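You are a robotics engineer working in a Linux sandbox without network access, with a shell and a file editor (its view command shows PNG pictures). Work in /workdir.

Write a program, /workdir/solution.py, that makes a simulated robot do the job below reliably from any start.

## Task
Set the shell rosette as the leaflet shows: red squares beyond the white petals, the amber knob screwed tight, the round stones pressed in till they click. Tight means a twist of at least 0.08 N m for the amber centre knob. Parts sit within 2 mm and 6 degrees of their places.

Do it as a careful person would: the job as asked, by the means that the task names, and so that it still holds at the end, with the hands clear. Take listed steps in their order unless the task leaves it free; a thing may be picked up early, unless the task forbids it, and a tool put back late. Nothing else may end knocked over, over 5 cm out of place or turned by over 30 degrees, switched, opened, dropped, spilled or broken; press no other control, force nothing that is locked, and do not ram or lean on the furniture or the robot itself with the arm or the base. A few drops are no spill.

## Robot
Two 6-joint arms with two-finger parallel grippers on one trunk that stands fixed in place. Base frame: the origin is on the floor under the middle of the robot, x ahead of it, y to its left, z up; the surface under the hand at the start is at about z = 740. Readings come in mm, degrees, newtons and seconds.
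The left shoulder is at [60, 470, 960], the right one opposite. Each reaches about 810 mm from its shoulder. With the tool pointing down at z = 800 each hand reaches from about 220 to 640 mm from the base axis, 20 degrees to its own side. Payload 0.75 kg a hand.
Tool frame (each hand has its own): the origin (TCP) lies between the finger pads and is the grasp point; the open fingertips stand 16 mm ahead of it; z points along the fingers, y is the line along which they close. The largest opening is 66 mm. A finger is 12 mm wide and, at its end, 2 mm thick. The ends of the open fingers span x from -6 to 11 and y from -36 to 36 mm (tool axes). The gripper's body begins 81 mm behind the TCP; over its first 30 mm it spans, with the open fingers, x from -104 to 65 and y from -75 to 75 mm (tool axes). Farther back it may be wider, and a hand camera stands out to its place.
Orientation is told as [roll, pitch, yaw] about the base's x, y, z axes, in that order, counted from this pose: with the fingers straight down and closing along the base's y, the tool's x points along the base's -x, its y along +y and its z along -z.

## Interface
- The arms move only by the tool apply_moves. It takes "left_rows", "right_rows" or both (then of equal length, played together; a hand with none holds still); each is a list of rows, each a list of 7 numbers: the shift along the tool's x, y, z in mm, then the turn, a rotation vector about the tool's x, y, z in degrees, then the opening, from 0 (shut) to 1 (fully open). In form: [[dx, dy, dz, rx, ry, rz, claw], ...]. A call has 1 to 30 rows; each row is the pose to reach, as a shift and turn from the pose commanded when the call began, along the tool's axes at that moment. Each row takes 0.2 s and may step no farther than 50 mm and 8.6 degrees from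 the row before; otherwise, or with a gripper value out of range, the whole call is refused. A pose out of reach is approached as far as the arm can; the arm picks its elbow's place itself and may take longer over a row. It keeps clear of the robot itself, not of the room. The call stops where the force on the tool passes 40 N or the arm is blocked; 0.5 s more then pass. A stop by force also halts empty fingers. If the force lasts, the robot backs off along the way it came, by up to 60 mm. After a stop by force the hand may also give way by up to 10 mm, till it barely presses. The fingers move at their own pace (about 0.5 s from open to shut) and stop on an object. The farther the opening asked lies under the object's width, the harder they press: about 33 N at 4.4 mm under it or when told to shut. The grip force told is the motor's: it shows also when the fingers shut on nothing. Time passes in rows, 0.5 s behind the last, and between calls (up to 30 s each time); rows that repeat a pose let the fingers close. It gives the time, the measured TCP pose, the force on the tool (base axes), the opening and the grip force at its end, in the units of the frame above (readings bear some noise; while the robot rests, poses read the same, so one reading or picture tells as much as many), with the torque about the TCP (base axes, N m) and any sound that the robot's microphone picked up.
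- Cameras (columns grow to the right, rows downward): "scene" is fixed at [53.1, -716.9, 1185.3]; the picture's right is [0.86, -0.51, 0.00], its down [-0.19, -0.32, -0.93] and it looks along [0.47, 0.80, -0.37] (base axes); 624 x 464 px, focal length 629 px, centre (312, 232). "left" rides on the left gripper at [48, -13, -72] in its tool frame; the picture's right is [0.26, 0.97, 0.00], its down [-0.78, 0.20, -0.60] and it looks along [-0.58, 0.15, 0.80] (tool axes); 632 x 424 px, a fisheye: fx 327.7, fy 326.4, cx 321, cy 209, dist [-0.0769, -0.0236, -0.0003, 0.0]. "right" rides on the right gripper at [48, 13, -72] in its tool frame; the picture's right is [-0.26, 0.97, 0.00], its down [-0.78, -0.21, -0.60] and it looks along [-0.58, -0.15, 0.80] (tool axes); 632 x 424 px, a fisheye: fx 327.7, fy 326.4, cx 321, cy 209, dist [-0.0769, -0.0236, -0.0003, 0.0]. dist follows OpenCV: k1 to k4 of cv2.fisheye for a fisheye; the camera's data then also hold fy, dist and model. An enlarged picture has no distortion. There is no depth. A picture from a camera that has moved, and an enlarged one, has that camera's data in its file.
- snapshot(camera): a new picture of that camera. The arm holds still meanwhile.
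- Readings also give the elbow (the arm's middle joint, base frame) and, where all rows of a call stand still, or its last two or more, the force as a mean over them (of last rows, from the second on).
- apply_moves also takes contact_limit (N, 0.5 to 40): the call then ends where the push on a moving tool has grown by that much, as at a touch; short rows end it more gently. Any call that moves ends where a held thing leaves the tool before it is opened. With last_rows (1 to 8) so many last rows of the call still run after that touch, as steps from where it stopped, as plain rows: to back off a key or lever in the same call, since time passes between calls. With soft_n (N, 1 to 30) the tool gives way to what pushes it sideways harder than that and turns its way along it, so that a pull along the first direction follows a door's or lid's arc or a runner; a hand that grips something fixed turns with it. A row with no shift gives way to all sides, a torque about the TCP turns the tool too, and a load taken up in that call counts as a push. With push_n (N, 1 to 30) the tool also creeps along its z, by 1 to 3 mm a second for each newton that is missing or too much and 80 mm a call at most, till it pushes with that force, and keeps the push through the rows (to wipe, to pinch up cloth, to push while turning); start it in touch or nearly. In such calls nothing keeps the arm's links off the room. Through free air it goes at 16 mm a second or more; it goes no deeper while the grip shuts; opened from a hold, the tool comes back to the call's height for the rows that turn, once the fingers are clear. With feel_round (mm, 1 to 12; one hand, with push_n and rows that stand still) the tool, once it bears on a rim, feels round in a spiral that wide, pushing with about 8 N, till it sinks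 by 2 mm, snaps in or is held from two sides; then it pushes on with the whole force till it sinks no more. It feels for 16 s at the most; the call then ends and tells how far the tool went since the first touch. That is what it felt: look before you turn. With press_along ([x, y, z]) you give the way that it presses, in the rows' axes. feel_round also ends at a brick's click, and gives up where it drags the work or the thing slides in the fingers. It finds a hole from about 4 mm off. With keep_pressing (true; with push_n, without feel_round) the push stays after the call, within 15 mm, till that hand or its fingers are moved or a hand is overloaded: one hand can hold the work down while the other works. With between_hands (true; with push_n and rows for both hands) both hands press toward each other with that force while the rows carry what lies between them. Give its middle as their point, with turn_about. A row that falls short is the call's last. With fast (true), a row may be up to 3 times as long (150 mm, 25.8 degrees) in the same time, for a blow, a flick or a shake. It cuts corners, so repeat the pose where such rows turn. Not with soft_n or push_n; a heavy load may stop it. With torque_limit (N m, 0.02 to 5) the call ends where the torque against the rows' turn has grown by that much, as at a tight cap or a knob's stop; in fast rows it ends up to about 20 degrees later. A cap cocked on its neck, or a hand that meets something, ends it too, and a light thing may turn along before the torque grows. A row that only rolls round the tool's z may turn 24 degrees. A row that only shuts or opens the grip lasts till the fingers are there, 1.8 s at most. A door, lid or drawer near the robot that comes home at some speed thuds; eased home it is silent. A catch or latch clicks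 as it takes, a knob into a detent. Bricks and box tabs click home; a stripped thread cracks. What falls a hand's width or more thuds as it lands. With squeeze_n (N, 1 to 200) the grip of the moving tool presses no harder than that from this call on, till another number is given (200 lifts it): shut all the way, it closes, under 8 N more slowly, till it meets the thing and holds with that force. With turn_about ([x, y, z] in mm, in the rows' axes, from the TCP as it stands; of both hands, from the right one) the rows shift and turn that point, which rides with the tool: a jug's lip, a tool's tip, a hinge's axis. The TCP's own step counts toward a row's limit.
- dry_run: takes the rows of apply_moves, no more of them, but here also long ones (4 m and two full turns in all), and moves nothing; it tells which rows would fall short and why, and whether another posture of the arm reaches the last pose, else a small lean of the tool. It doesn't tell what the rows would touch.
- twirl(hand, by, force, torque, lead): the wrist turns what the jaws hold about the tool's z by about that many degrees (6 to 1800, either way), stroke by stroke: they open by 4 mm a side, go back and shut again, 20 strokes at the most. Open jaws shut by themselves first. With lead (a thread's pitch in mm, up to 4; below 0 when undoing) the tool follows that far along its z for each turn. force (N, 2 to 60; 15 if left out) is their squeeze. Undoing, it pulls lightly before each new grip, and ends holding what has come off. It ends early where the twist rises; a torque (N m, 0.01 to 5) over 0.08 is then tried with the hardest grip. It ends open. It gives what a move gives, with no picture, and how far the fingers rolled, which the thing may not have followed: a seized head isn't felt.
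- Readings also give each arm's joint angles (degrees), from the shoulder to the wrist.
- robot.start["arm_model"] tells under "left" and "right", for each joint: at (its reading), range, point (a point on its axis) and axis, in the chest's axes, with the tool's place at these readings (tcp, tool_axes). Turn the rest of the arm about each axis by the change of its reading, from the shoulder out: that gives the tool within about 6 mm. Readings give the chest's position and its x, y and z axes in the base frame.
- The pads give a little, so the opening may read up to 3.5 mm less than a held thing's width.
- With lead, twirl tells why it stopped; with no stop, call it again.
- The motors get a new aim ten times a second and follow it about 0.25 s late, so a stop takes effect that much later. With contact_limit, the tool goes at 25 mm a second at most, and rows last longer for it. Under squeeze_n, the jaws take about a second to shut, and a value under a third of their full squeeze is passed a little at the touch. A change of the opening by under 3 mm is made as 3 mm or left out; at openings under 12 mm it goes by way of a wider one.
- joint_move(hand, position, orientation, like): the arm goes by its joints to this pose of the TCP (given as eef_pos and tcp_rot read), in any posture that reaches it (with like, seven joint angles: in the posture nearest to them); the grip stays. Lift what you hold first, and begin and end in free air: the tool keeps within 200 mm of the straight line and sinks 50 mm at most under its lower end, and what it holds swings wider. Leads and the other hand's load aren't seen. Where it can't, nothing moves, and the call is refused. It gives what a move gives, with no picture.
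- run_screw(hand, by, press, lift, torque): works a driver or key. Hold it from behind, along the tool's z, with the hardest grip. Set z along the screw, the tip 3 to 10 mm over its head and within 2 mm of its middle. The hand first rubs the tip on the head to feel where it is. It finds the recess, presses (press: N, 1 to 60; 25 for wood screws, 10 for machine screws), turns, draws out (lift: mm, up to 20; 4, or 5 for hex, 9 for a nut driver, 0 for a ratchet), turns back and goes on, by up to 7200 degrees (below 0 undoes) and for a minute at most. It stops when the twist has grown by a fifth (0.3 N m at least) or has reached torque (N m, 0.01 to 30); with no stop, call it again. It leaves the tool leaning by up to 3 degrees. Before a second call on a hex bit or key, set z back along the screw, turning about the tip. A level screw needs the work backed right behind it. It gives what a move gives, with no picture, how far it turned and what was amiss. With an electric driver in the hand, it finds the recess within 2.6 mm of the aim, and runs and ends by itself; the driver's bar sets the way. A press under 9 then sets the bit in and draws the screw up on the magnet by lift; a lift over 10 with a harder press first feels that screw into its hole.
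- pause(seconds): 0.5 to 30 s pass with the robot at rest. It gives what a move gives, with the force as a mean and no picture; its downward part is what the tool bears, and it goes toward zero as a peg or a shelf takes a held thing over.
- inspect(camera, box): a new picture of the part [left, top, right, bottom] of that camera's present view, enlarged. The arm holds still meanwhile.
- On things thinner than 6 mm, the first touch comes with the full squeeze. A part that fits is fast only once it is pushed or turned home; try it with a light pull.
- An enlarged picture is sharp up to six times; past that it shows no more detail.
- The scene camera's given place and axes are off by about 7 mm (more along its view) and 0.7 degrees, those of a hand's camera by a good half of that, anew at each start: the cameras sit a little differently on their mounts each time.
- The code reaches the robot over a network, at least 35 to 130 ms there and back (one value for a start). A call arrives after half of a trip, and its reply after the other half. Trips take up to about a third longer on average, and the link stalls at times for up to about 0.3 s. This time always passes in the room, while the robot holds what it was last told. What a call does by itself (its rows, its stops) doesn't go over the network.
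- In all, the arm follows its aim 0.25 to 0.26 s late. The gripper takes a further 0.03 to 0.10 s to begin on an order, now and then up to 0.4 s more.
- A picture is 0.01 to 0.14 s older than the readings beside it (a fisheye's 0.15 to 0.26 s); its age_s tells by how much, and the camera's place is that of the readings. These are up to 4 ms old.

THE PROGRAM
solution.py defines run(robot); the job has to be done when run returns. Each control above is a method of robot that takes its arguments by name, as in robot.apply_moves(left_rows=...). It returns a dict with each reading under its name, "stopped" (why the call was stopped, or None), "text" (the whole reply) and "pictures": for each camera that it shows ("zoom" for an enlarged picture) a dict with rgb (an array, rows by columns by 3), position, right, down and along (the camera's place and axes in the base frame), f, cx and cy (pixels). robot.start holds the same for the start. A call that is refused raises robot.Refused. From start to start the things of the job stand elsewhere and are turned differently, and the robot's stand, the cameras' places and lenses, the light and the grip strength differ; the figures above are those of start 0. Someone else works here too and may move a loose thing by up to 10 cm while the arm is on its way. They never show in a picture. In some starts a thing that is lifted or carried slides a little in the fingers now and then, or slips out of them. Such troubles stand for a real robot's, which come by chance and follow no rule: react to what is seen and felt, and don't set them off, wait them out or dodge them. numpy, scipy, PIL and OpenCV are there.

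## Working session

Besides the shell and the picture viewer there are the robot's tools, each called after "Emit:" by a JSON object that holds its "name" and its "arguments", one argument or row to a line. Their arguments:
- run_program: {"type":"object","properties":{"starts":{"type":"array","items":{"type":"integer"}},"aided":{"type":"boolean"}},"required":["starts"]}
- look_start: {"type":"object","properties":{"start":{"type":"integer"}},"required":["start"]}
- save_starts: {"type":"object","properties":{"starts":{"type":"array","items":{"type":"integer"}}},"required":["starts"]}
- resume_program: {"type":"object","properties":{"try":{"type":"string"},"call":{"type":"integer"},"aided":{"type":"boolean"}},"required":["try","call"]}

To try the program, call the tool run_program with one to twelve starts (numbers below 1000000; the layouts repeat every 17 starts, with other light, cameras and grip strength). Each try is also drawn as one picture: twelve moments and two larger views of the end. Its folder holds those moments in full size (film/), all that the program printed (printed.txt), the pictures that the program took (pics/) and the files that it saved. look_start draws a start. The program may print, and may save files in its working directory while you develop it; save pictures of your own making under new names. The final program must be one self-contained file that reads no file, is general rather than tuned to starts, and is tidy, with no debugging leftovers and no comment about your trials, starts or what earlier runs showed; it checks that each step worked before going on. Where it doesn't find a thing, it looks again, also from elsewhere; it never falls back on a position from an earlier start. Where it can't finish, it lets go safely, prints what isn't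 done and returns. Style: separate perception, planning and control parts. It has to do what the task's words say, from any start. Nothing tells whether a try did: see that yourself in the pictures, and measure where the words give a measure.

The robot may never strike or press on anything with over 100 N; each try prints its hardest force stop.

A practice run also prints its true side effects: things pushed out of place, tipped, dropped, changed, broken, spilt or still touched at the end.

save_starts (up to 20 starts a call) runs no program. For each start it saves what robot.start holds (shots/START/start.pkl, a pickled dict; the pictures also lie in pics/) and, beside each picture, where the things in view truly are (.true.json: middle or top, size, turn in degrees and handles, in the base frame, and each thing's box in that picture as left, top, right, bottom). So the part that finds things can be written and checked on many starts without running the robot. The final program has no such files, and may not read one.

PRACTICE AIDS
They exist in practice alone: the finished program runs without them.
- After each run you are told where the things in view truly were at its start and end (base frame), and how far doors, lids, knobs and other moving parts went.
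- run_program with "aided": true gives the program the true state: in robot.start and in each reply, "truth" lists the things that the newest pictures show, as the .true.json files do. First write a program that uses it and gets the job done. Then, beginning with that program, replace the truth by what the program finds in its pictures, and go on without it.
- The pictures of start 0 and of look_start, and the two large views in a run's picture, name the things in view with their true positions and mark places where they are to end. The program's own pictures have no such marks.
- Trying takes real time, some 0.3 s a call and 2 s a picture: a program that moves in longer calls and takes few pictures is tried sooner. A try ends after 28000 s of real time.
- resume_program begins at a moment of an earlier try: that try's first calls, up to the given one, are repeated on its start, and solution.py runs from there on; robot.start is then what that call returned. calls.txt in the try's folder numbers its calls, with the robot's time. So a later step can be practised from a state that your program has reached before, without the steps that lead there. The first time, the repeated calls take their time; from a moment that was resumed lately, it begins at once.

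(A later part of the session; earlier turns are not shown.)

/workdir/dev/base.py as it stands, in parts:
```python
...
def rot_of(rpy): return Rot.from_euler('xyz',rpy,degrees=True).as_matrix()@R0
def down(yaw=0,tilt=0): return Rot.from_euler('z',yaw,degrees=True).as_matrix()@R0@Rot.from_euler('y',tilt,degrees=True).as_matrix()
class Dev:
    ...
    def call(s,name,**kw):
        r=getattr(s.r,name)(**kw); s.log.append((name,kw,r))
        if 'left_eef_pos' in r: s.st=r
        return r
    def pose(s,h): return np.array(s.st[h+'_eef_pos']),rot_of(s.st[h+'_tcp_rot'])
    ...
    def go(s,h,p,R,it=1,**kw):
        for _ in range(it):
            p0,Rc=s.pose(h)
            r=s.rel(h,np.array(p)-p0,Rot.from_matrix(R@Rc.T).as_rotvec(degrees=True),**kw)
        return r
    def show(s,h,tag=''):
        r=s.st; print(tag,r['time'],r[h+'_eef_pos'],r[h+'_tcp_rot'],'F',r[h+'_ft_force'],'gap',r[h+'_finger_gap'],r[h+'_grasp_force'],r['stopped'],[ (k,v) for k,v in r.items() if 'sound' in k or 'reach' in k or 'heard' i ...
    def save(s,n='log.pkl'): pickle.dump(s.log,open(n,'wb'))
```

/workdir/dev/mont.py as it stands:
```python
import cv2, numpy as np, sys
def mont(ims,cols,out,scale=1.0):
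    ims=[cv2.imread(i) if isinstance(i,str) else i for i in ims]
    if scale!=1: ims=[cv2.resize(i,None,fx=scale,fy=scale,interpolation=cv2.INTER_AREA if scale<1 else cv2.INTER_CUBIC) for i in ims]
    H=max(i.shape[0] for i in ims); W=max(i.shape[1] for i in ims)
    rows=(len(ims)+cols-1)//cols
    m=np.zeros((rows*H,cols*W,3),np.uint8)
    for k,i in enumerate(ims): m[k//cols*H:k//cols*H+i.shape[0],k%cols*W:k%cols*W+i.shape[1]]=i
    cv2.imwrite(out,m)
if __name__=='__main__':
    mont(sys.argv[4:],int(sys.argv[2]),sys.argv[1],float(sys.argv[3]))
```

View /workdir/tmp/a.png

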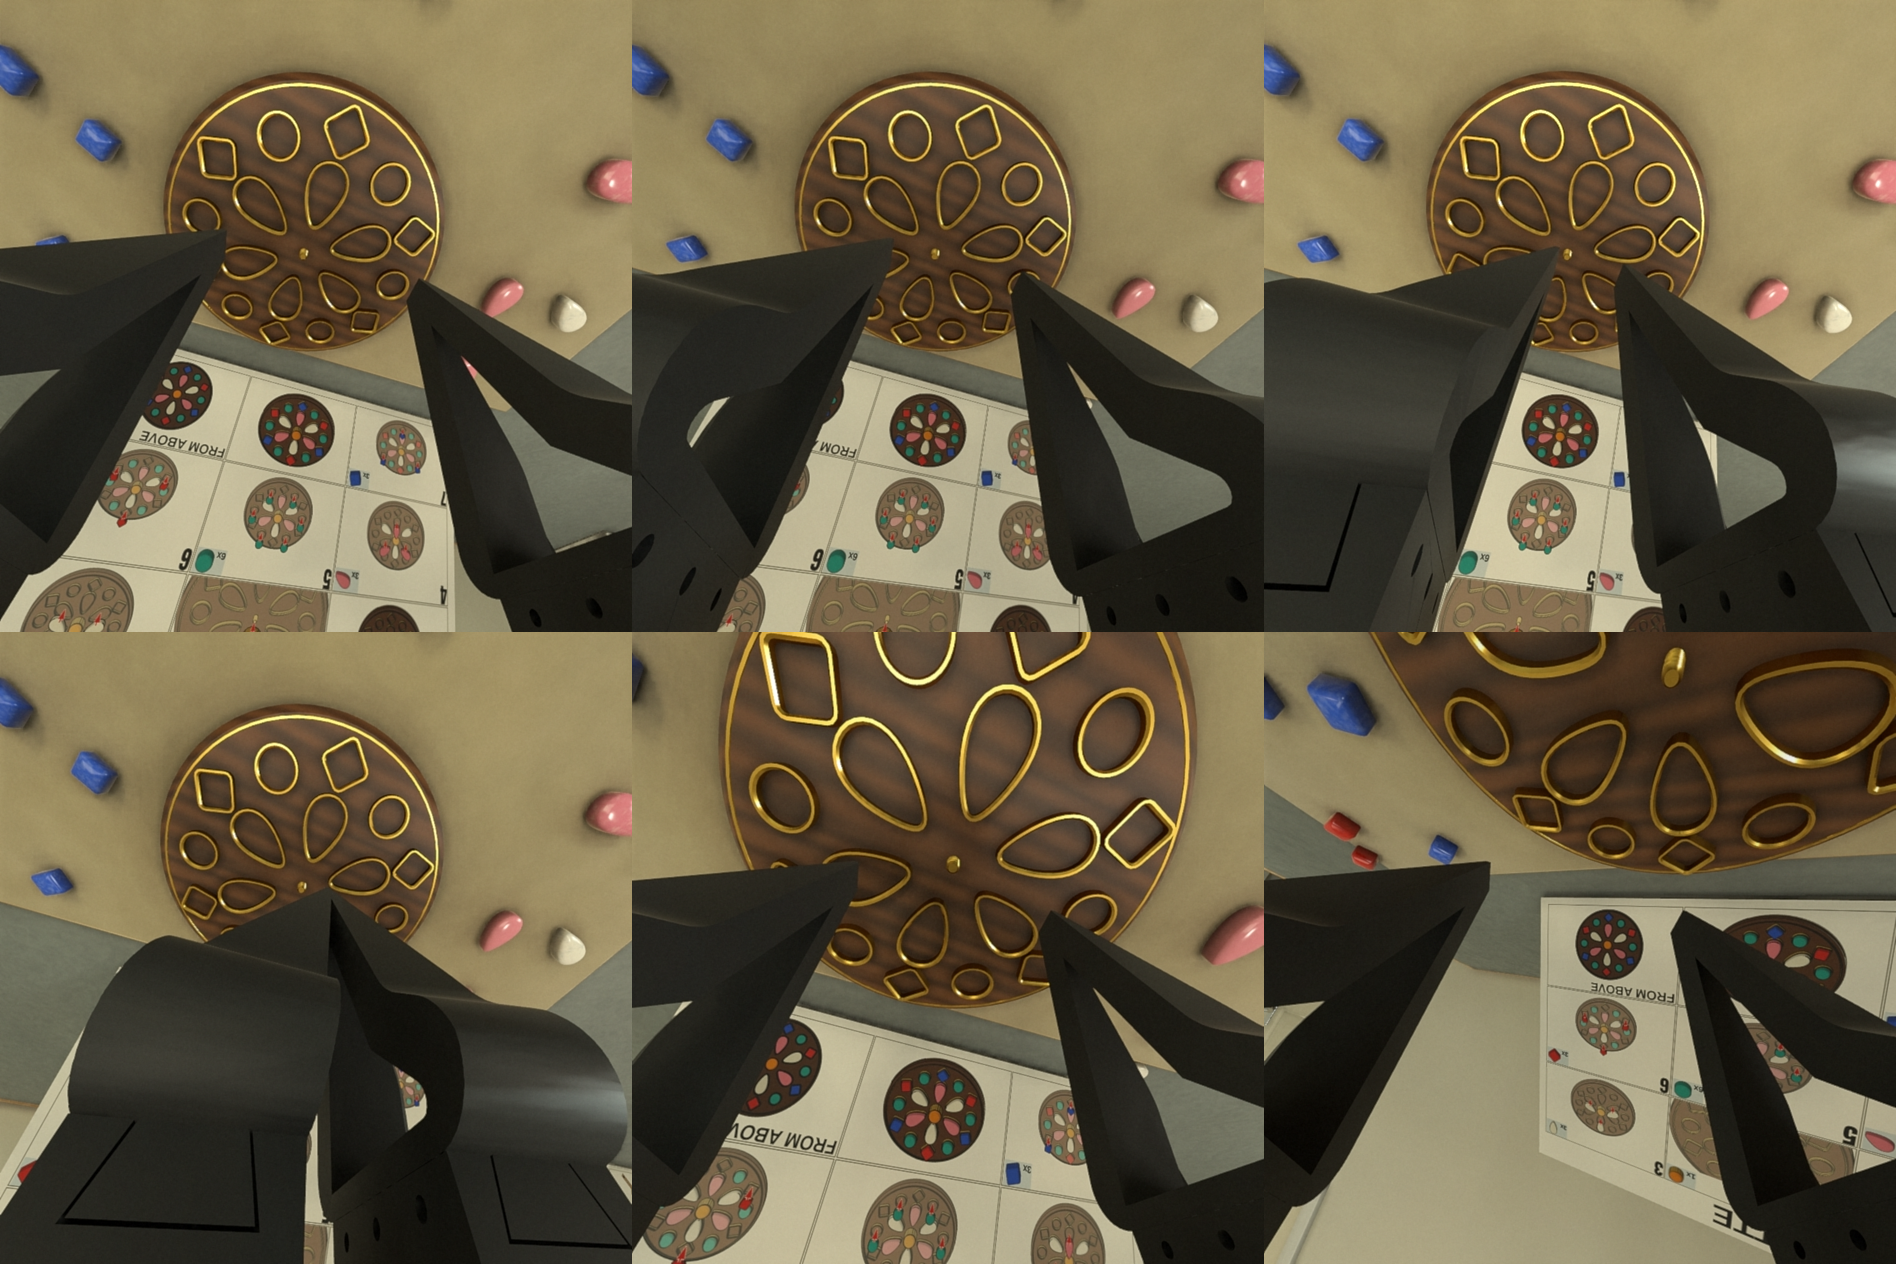

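View /workdir/tmp/b.png

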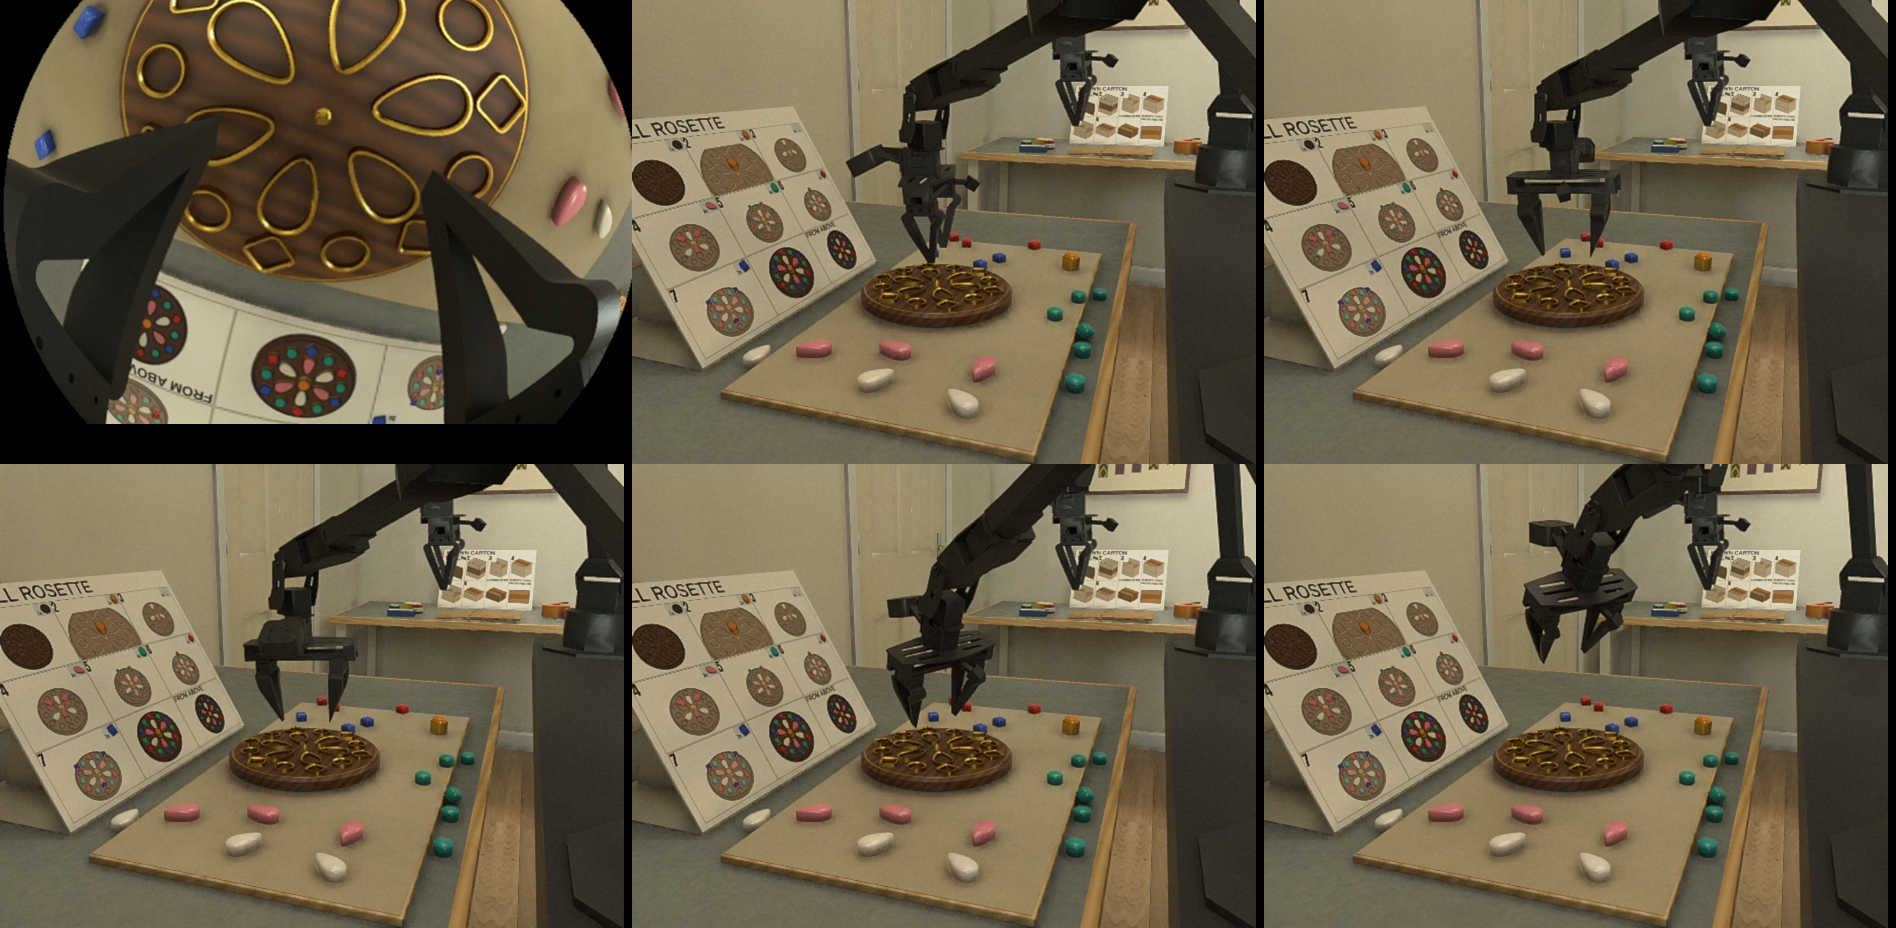

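```bash
cd /workdir/runs/004_start5/pics; rm /workdir/tmp/a.png /workdir/tmp/b.png; python3 /workdir/dev/mont.py /workdir/tmp/a.png 3 0.8 008_zoom.png 010_zoom.png 011_zoom.png 016_zoom.png 019_zoom.png 020_zoom.png 021_zoom.png 023_zoom.png 015_zoom.png;  python3 /workdir/dev/mont.py /workdir/tmp/b.png 3 0.9 029_zoom.png 030_zoom.png 031_zoom.png 060_zoom.png 069_zoom.png 073_zoom.png
```

```text
(no output)
```

View /workdir/tmp/a.png

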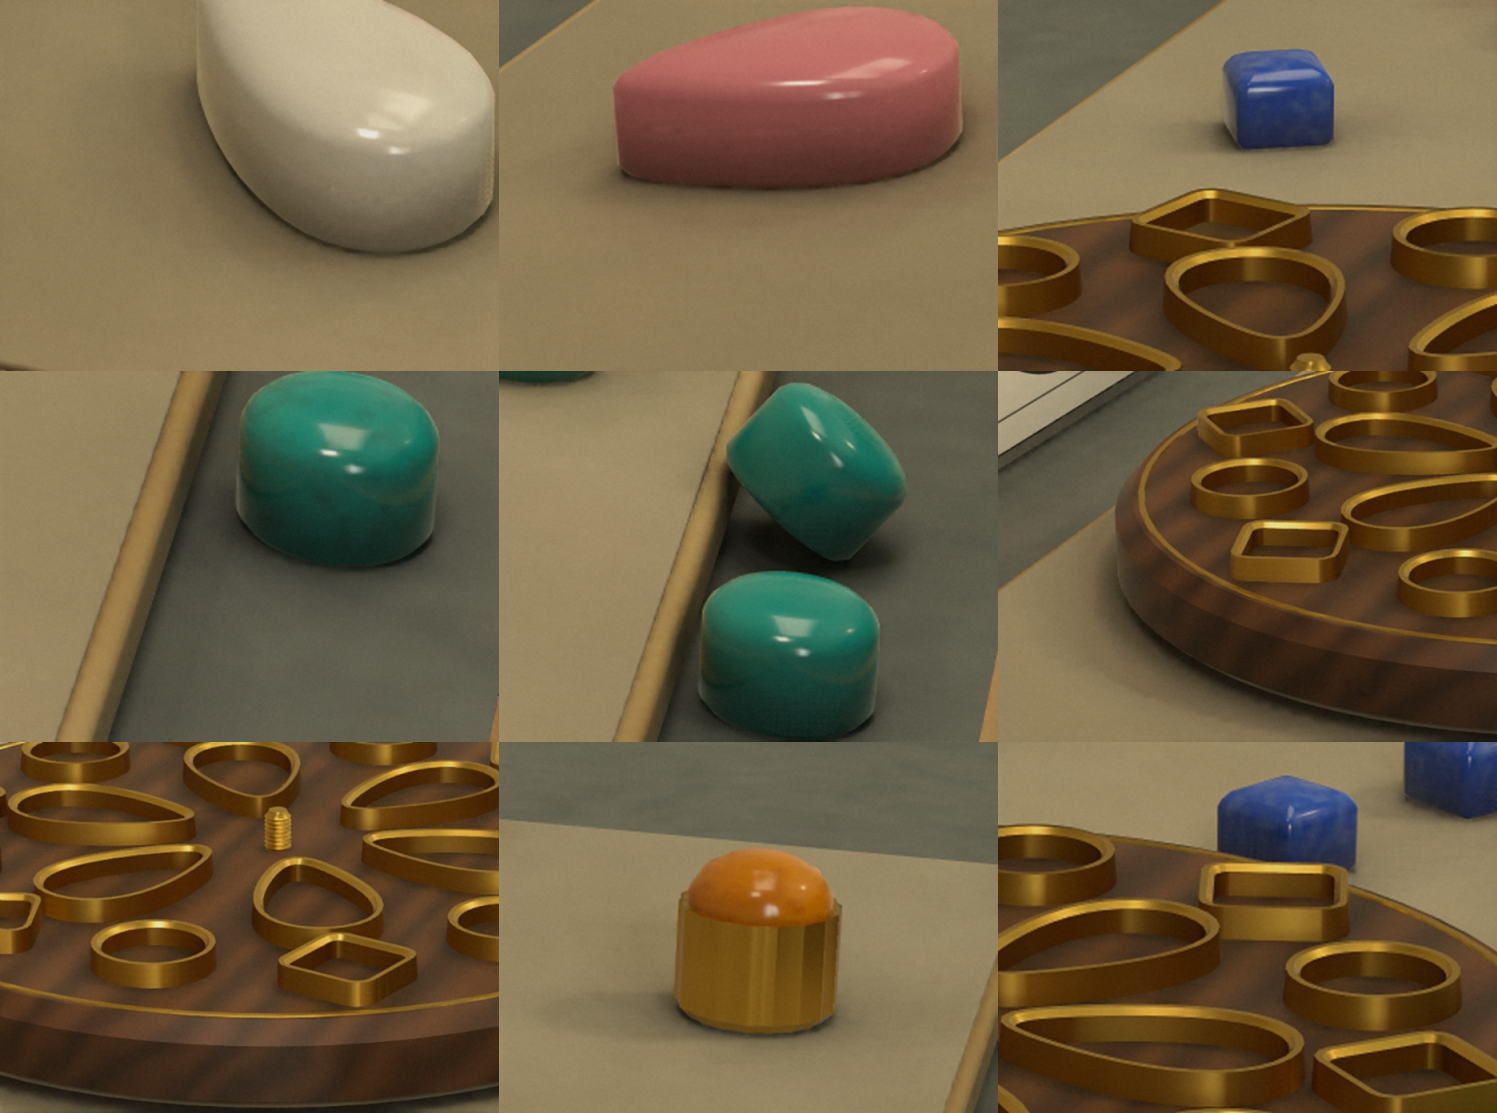

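View /workdir/tmp/b.png

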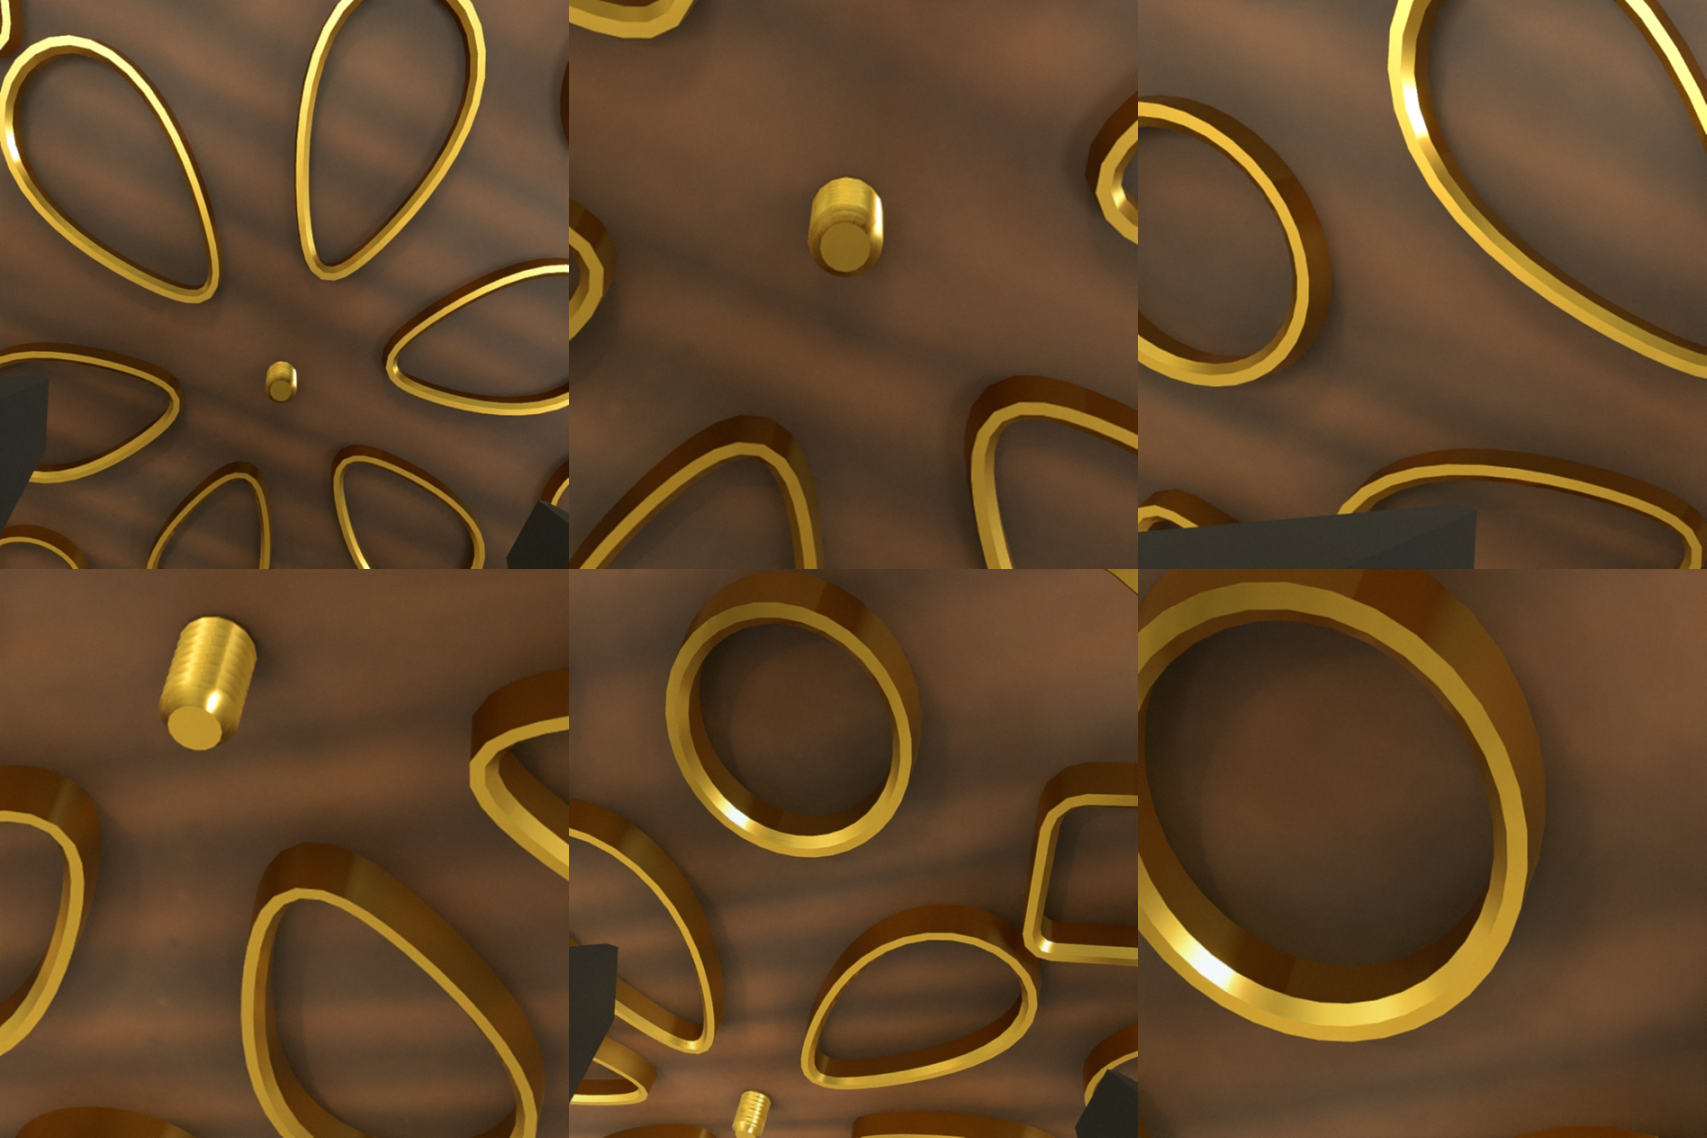

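```bash
cd /workdir/runs/004_start5/pics; python3 /workdir/dev/mont.py /workdir/tmp/a.png 3 0.85 078_zoom.png 092_zoom.png 079_zoom.png 093_zoom.png 113_zoom.png 120_zoom.png
```

```text
(no output)
```

View /workdir/tmp/a.png

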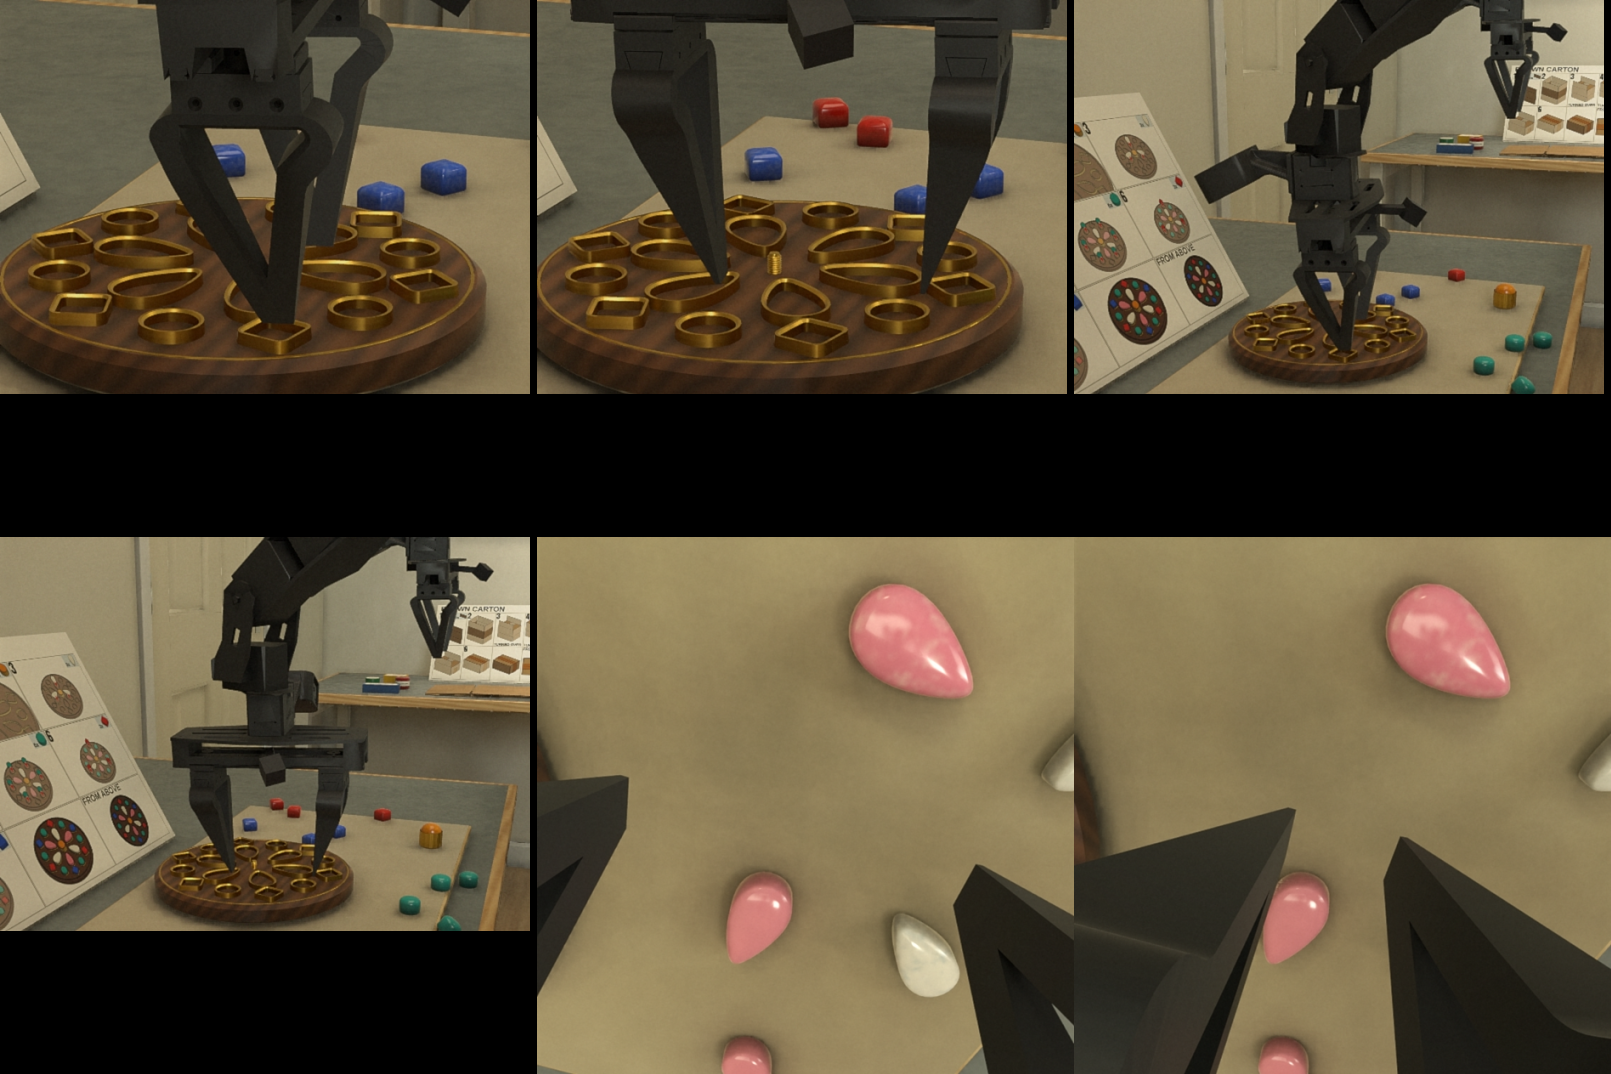

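```bash
cd /workdir; cat > dev/vis0.py <<'EOF'
import numpy as np, cv2, json, pickle
from scipy.spatial.transform import Rotation as Rot
from scipy.optimize import least_squares
from scipy import ndimage as ndi
def load(path):
    j=json.load(open(path+'.json')); j={k:(np.array(v) if isinstance(v,list) else v) for k,v in j.items()}
    j['rgb']=cv2.imread(path+'.png')[:,:,::-1].copy(); return j
def camT(p):
    R=np.array([p['right'],p['down'],p['along']]).T
    u,s,vt=np.linalg.svd(R); T=np.eye(4); T[:3,:3]=u@vt; T[:3,3]=p['position']; return T
def proj(p,T,P,fs=1.0):
    c=(P-T[:3,3])@T[:3,:3]
    return np.stack([p['cx']+fs*p['f']*c[...,0]/c[...,2],p['cy']+fs*p['f']*c[...,1]/c[...,2]],-1)
def nudge(T,x):
    T=T.copy(); T[:3,:3]=Rot.from_rotvec(np.radians(x[3:6])).as_matrix()@T[:3,:3]; T[:3,3]+=x[:3]; return T
def samp(im,uv): return ndi.map_coordinates(im,[uv[...,1],uv[...,0]],order=1,mode='nearest')
EOF
python3 - <<'EOF'
import sys; sys.path.insert(0,'/workdir/dev')
from vis0 import *
p=load('/workdir/runs/003_start5/pics/006_zoom'); T=camT(p)
# hand-read centres: (angle, radius class, pixel)
obs=[(180,'s',(347,131)),(210,'r',(279,135)),(240,'s',(218,158)),(150,'r',(390,184)),(120,'s',(414,236)),(90,'r',(393,285)),(60,'s',(365,321)),(30,'r',(319,332)),(0,'s',(275,332)),(330,'r',(237,306))]
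def pts(x): return np.array([[480+(80 if c=='r' else x[6])*np.cos(np.radians(a)),127+(80 if c=='r' else x[6])*np.sin(np.radians(a)),770] for a,c,u in obs])
r=least_squares(lambda x:(proj(p,nudge(T,x),pts(x))-np.array([o[2] for o in obs])).ravel(),np.r_[np.zeros(6),84]); print(r.x,np.abs(r.fun).max())
T2=nudge(T,r.x)
g=np.arange(-115,115,0.25); X,Y=np.meshgrid(g,g)
uv=proj(p,T2,np.stack([480+X,127+Y,770+0*X],-1)).astype(np.float32)
im=cv2.remap(p['rgb'],uv[...,0],uv[...,1],cv2.INTER_CUBIC)
for k in range(-110,111,10):
    i=int((k+115)*4); im[i,::4]=255; im[::4,i]=255
cv2.imwrite('/workdir/tmp/a.png',im[:,:,::-1])
EOF
```

```text
[ 1.88337575  0.64548469  5.26152892 -1.86512636  2.38517675  5.63231624
 86.15879807] 0.8675302590723959
```

View /workdir/tmp/a.png

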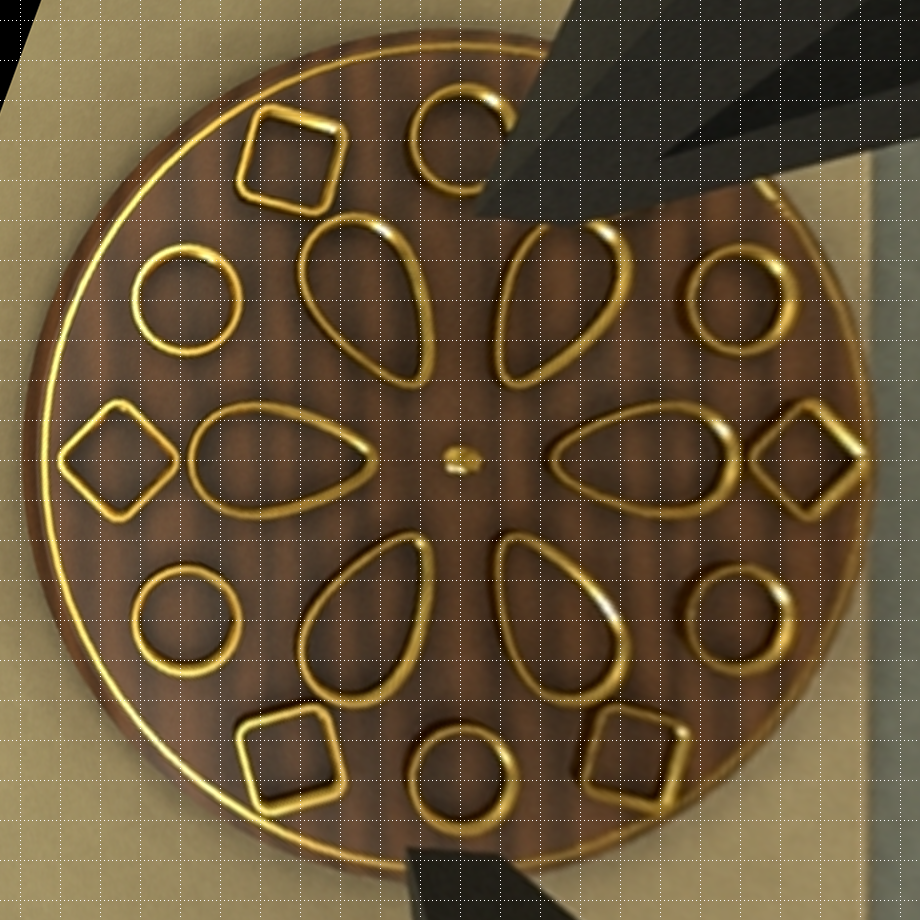

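```bash
cd /workdir; cat > dev/fitplaque.py <<'EOF'
import sys; sys.path.insert(0,'/workdir/dev')
from vis0 import *
NP=14
def egg(phi,a):
    k=np.arange(len(a)); h=np.cos(np.outer(phi,k))@a; dh=-(np.sin(np.outer(phi,k))*k)@a
    n=np.c_[np.cos(phi),np.sin(phi)]; t=np.c_[-np.sin(phi),np.cos(phi)]
    return n*h[:,None]+t*dh[:,None],n
t=np.linspace(0,2*np.pi,400,endpoint=False)
E=np.c_[44.2+20.5*np.cos(t),10.6*np.sin(t)*(1+0.33*np.cos(t))]
phi=np.linspace(0,2*np.pi,360,endpoint=False)
h=(np.c_[np.cos(phi),np.sin(phi)]@E.T).max(1)+3
a0=np.linalg.lstsq(np.cos(np.outer(phi,np.arange(NP))),h,rcond=None)[0]
pp,_=egg(phi,a0); s=np.r_[0,np.cumsum(np.linalg.norm(np.diff(pp,axis=0),axis=1))]
PHI=np.interp(np.linspace(0,s[-1],48,endpoint=False),s,phi)
def model(m):
    rs,Ro,a,rim,ring=m[:5]; out=[]
    ph=np.linspace(0,2*np.pi,32,endpoint=False); n=np.c_[np.cos(ph),np.sin(ph)]
    rr=m[5]
    shapes=[(30,np.array([rr,0])+Ro*n,n)]
    P=[];N=[]
    for q in range(4):
        an=np.radians(45+90*q); nn=np.array([np.cos(an),np.sin(an)]); tt=np.array([-nn[1],nn[0]])
        for u in np.linspace(-7,7,7): P.append([rs,0]+nn*a+tt*u); N.append(nn)
    shapes.append((0,np.array(P),np.array(N))); shapes.append((0,*egg(PHI,m[6:])))
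    P=[];N=[];K=[]
    for j,(a0_,p,n) in enumerate(shapes):
        for k in range(6):
            R=Rot.from_euler('z',a0_+60*k,degrees=True).as_matrix()[:2,:2]
            P.append(np.c_[p@R.T,np.full(len(p),rim)]); N.append(np.c_[n@R.T,np.zeros(len(p))]); K+= [j]*len(p)
    ph=np.linspace(0,2*np.pi,120,endpoint=False); n=np.c_[np.cos(ph),np.sin(ph),0*ph]
    P.append(n*ring); N.append(n); K+=[3]*120
    return np.vstack(P)+[480,127,765],np.vstack(N),np.array(K)
def feat(p):
    r=p['rgb'].astype(np.float32); return cv2.GaussianBlur(np.log(np.clip(r[...,1]-0.5*r[...,2],0,None)+25),(0,0),0.7)
def edges(p,F,T,P,N,rng,fs=1):
    s=np.linspace(-rng,rng,41)
    uv=proj(p,T,P[:,None]+N[:,None]*s[None,:,None],fs)
    H,W=F.shape; c=(P-T[:3,3])@T[:3,2]
    ok=(uv.min((1,2))>2)&(uv[...,0].max(1)<W-3)&(uv[...,1].max(1)<H-3)&(c>20)
    v=samp(F,uv); w=max(1,int(0.25/(s[1]-s[0])))
    g=ndi.gaussian_filter1d(np.exp(v),w,axis=1,order=1)*-1/(s[1]-s[0])
    i=g[:,1:-1].argmax(1)+1; ar=np.arange(len(P)); a,b,c=g[ar,i-1],g[ar,i],g[ar,i+1]
    off=s[i]+(s[1]-s[0])*0.5*(a-c)/np.minimum(a-2*b+c,-1e-6)
    dark=samp(p['rgb'][...,0].astype(float)-p['rgb'][...,2],uv).min(1)<8
    ok&=(b>25)&(i>1)&(i<39)&~dark
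    return ok,proj(p,T,P+N*off[:,None],fs)
def resid(p,T,P,N,uv,fs=1):
    # distance in mm on the plane of the point
    d=np.c_[(uv-[p['cx'],p['cy']])/(fs*p['f']),np.ones(len(uv))]@T[:3,:3].T
    Q=T[:3,3]+d*((P[:,2]-T[2,3])/d[:,2])[:,None]
    return ((Q-P)*N).sum(1)
def track(p,T,m):
    P,N,K=model(m); F=feat(p)
    g=np.arange(-130,130,1.0); X,Y=np.meshgrid(g,g)
    uv=proj(p,T,np.stack([480+X,127+Y,771+0*X],-1)).astype(np.float32)
    Fs=F-cv2.medianBlur((F*40).astype(np.uint8),41)/40.
    im=cv2.remap(np.clip(Fs,0,0.6).astype(np.float32),uv[...,0],uv[...,1],cv2.INTER_LINEAR); im=cv2.GaussianBlur(im,(0,0),1.2)
    best=None
    for yaw in range(-10,11,2):
      for sc in (0.94,0.97,1,1.03,1.06):
        q=((P-N*0.8)[K<3,:2]-[480,127])@Rot.from_euler('z',yaw,degrees=True).as_matrix()[:2,:2].T*sc
        tm=np.zeros((220,220),np.float32); tm[np.round(q[:,1]+110).astype(int),np.round(q[:,0]+110).astype(int)]=1
        r=cv2.matchTemplate(im,tm,cv2.TM_CCORR); _,v,_,l=cv2.minMaxLoc(r)
        if best is None or v>best[0]: best=(v,q+[l[0]-20,l[1]-20])
    uv=proj(p,T,np.c_[best[1]+[480,127],np.full(len(best[1]),771)]); Pk=(P-N*0.8)[K<3]
    ok=(np.abs(uv-316)<316).all(1)
    T=nudge(T,least_squares(lambda x:(proj(p,nudge(T,x),Pk[ok])-uv[ok]).ravel(),np.zeros(6)).x)
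    for rng in (4,3,2.5,2,1.5,1.2):
        ok,uv=edges(p,F,T,P,N,rng); ok&=K<3
        r=least_squares(lambda x:resid(p,nudge(T,x),P[ok],N[ok],uv[ok]),np.zeros(6),loss='cauchy',f_scale=rng/5); T=nudge(T,r.x)
    return T,ok.sum(),np.median(np.abs(r.fun))
if __name__=='__main__':
    m=np.r_[84.5,13.7,12.3,6,101.5,78.5,a0]
    names=[f'/workdir/runs/004_start5/pics/{i:03d}_zoom' for i in (28,29,38,39,48,49,58,59,68,69)]+[f'/workdir/runs/003_start5/pics/{i:03d}_zoom' for i in (6,79,84,89,95,100,105,110)]
    ps=[load(n) for n in names]; Ts=[]
    for p in ps:
        T0=camT(p); T,n,e=track(p,nudge(T0,np.r_[1,0,2,-1.8,2.3,5.6]),m); Ts.append(T)
        print(n,round(e,3),np.round(T[:3,3]-T0[:3,3],1),np.round(Rot.from_matrix(T[:3,:3]@T0[:3,:3].T).as_rotvec(degrees=True),1))
    fs=1
    for rng in (1.5,1.2,1.0,1.0):
        P,N,K=model(m); obs=[edges(p,feat(p),T,P,N,rng,fs) for p,T in zip(ps,Ts)]
        def f(x):
            mm=m+x[:len(m)]; mm[5]=78.5; P,N,K=model(mm)
            return np.concatenate([resid(p,nudge(T,x[len(m)+1+6*i:][:6]),P[ok],N[ok],uv[ok],fs+x[len(m)]) for i,(p,T,(ok,uv)) in enumerate(zip(ps,Ts,obs))])
        r=least_squares(f,np.zeros(len(m)+1+6*len(ps)),loss='cauchy',f_scale=0.1,max_nfev=15)
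        x=r.x; fs+=x[len(m)]; Ts=[nudge(T,x[len(m)+1+6*i:][:6]) for i,T in enumerate(Ts)]; m=m+x[:len(m)]; m[5]=78.5
        print(np.round(m,3),fs,np.median(np.abs(r.fun)))
    for p,T in zip(ps,Ts):
        T0=camT(p); print(np.round(T0[:3,3]),np.round(T[:3,3]-T0[:3,3],1),np.round(Rot.from_matrix(T[:3,:3]@T0[:3,:3].T).as_rotvec(degrees=True),2))
    pickle.dump((m,fs,names,Ts),open('/workdir/tmp/plaque.pkl','wb'))
EOF
time python3 dev/fitplaque.py
```

```text
504 0.399 [ 3.8 -0.6 -0.8] [-1.6  2.   5.7]
211 0.469 [ 4.4 -0.  -1.6] [-1.8  2.3  5.8]
526 0.329 [-4.1  2.3 -4. ] [-1.9  2.4  6. ]
196 0.402 [-0.9  2.6 -6. ] [-2.1  3.8  5.7]
548 0.318 [ 7.7  6.9 -3.1] [-1.   3.   5.8]
223 0.453 [ 7.2  7.2 -3.4] [-1.1  2.8  5.8]
403 0.374 [ 1.2  0.4 -2.2] [-2.9  3.1  6.4]
272 0.399 [ 0.4  0.1 -4.5] [-3.   2.4  6.5]
239 0.306 [-0.3  2.1 -3.8] [-3.2  2.3  6.8]
140 0.271 [-0.5  0.3 -4.5] [-2.8  1.9  7.1]
424 0.294 [ 1.3 -0.2  1.5] [-1.6  2.   5.6]
491 0.359 [ 3.2 -0.9 -1.5] [-1.3  1.7  5.8]
516 0.365 [-1.5 -1.3 -2.8] [-1.6  1.7  6. ]
526 0.33 [-3.9  2.4 -4. ] [-2.   2.5  6. ]
486 0.355 [ 8.   3.3 -1.2] [-1.4  2.7  5.9]
524 0.322 [ 7.9  7.2 -3.6] [-1.   2.9  5.9]
530 0.339 [ 2.4  1.9 -0.9] [-0.9  1.9  4.4]
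438 0.366 [ 1.  -0.8 -2.5] [-2.6  2.7  6.4]
[ 8.46810e+01  1.33910e+01  1.18710e+01  5.20400e+00  1.00994e+02
  7.85000e+01  1.88280e+01  4.54070e+01  4.64900e+00 -1.29200e+00
 -2.19000e-01  3.81000e-01 -9.20000e-02 -8.20000e-02  9.50000e-02
  5.00000e-03 -3.20000e-02  2.80000e-02 -6.00000e-03 -2.20000e-02] 1.0023908066653249 0.038718858347618394
[ 8.46840e+01  1.33950e+01  1.18750e+01  4.69600e+00  1.00171e+02
  7.85000e+01  1.88380e+01  4.54110e+01  4.63900e+00 -1.28800e+00
 -2.08000e-01  3.70000e-01 -8.70000e-02 -7.70000e-02  9.70000e-02
 -1.00000e-02 -3.90000e-02  3.10000e-02 -1.00000e-02 -1.40000e-02] 1.002449550778587 0.03959159495428634
[ 8.46860e+01  1.33850e+01  1.18650e+01  4.81000e+00  1.00268e+02
  7.85000e+01  1.88270e+01  4.54180e+01  4.63400e+00 -1.28500e+00
 -2.09000e-01  3.71000e-01 -8.50000e-02 -8.00000e-02  1.00000e-01
 -1.40000e-02 -3.40000e-02  2.90000e-02 -8.00000e-03 -1.40000e-02] 1.002392192344751 0.03898176319892173
[ 8.46860e+01  1.33850e+01  1.18650e+01  4.73200e+00  1.00159e+02
  7.85000e+01  1.88290e+01  4.54130e+01  4.63700e+00 -1.28700e+00
 -2.09000e-01  3.73000e-01 -8.70000e-02 -7.70000e-02  9.80000e-02
 -1.20000e-02 -3.50000e-02  2.80000e-02 -7.00000e-03 -1.50000e-02] 1.002403158789634 0.03910936401310342
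[432. 113. 913.] [ 3.1 -0.5 -2. ] [-1.61  1.88  5.84]
[432. 113. 913.] [ 3.8 -0.5 -1.9] [-1.65  2.19  5.84]
[466. 176. 907.] [-4.1  3.8 -5.4] [-2.44  2.44  5.93]
[466. 176. 907.] [-3.9  3.6 -5.3] [-2.31  2.56  5.9 ]
[495.  80. 912.] [ 7.4  6.9 -3.4] [-1.17  2.79  5.81]
[495.  80. 912.] [ 7.6  7.  -3.6] [-1.23  2.81  5.82]
[405. 179. 876.] [ 0.3  0.8 -3.7] [-3.08  2.76  6.51]
[405. 179. 876.] [ 0.4  0.8 -3.6] [-3.05  2.91  6.48]
[377. 198. 848.] [ 0.2  1.4 -4.6] [-2.85  2.64  6.86]
[377. 198. 848.] [ 0.2  1.4 -4.7] [-2.85  2.67  6.83]
[394. 113. 974.] [ 0.6 -0.6  0.3] [-1.5   1.85  5.65]
[434. 114. 903.] [ 3.2 -0.1 -1.9] [-1.65  1.88  5.92]
[437. 154. 901.] [-1.1  0.1 -3.5] [-2.12  2.02  5.95]
[469. 176. 904.] [-4.   3.8 -5.4] [-2.46  2.49  5.92]
[457.  84. 902.] [ 7.   2.5 -2.4] [-1.2   2.28  5.92]
[492.  78. 900.] [ 7.7  7.1 -4.2] [-1.11  2.78  5.91]
[452. 126. 918.] [ 0.9  2.4 -2.1] [-1.06  1.36  4.36]
[418. 162. 882.] [ 0.5  0.1 -3.6] [-2.94  2.68  6.36]
real	0m21.434s
user	0m30.945s
sys	0m0.263s
```

```bash
cd /workdir; cat >> dev/base.py <<'EOF'
FISH=dict(f=327.7,fy=326.4,cx=321.,cy=209.,dist=[-0.0769,-0.0236,-0.0003,0])
def fishpx(c):
    r=np.hypot(c[0],c[1])+1e-9; th=np.arctan2(r,c[2]); k=FISH['dist']
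    td=th*(1+k[0]*th**2+k[1]*th**4+k[2]*th**6)
    return np.array([321+327.7*td*c[0]/r,209+326.4*td*c[1]/r])
def mount(start,h):
    p=start['pictures'][h]; R=rot_of(start[h+'_tcp_rot'])
    return R.T@(p['position']-np.array(start[h+'_eef_pos'])),R.T@np.array([p['right'],p['down'],p['along']]).T
SH={'left':np.array([60,470,960.]),'right':np.array([60,-470,960.])}
EOF
cat > solution.py <<'EOF'
import sys,os
sys.path.insert(0,'/workdir/dev')
from base import *
def run(robot):
    d=Dev(robot); C=np.array(robot.start['truth'][0]['centre'],float)
    rng=np.random.default_rng(1)
    d.go('right',[250,-380,1000],down(0)); d.go('left',[250,380,1000],down(0))
    for h in ('left','right'):
        sg=1 if h=='left' else -1
        mp,mR=mount(robot.start,h); n=0
        while n<40:
            p=np.array([rng.uniform(250,C[0]-20),sg*rng.uniform(-80,380),rng.uniform(830,930)])
            v=C-p; yaw=np.degrees(np.arctan2(v[1],v[0]))+rng.uniform(-50,50)
            if abs(yaw+sg*30)>110: continue
            R=Rot.from_rotvec(rng.normal(0,5,3)*[1,1,0],degrees=True).as_matrix()@down(yaw,rng.uniform(-35,20))
            w=p-200*R[:,2]; dd=np.linalg.norm(w-SH[h])
            if dd>592 or dd<260: continue
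            if (p+R@[-104,0,-100])[0]>C[0]+70: continue
            c=(R@mR).T@(C-p-R@mp); u=fishpx(c)
            if c[2]<50 or not (150<u[0]<490 and 50<u[1]<190): continue
            p0,Rc=d.pose(h)
            if abs(Rot.from_matrix(R@Rc.T).magnitude())>2.4: continue
            d.go(h,p,R,hold=3); d.show(h,str(n)); n+=1
            a=min(200,327*115/np.linalg.norm(c))
            d.call('inspect',camera=h,box=[int(max(0,u[0]-a)),int(max(0,u[1]-a)),int(min(632,u[0]+a)),int(min(424,u[1]+a))])
        d.go(h,[250,sg*380,1000],down(0))
    d.save()
EOF
```

```text
(no output)
```

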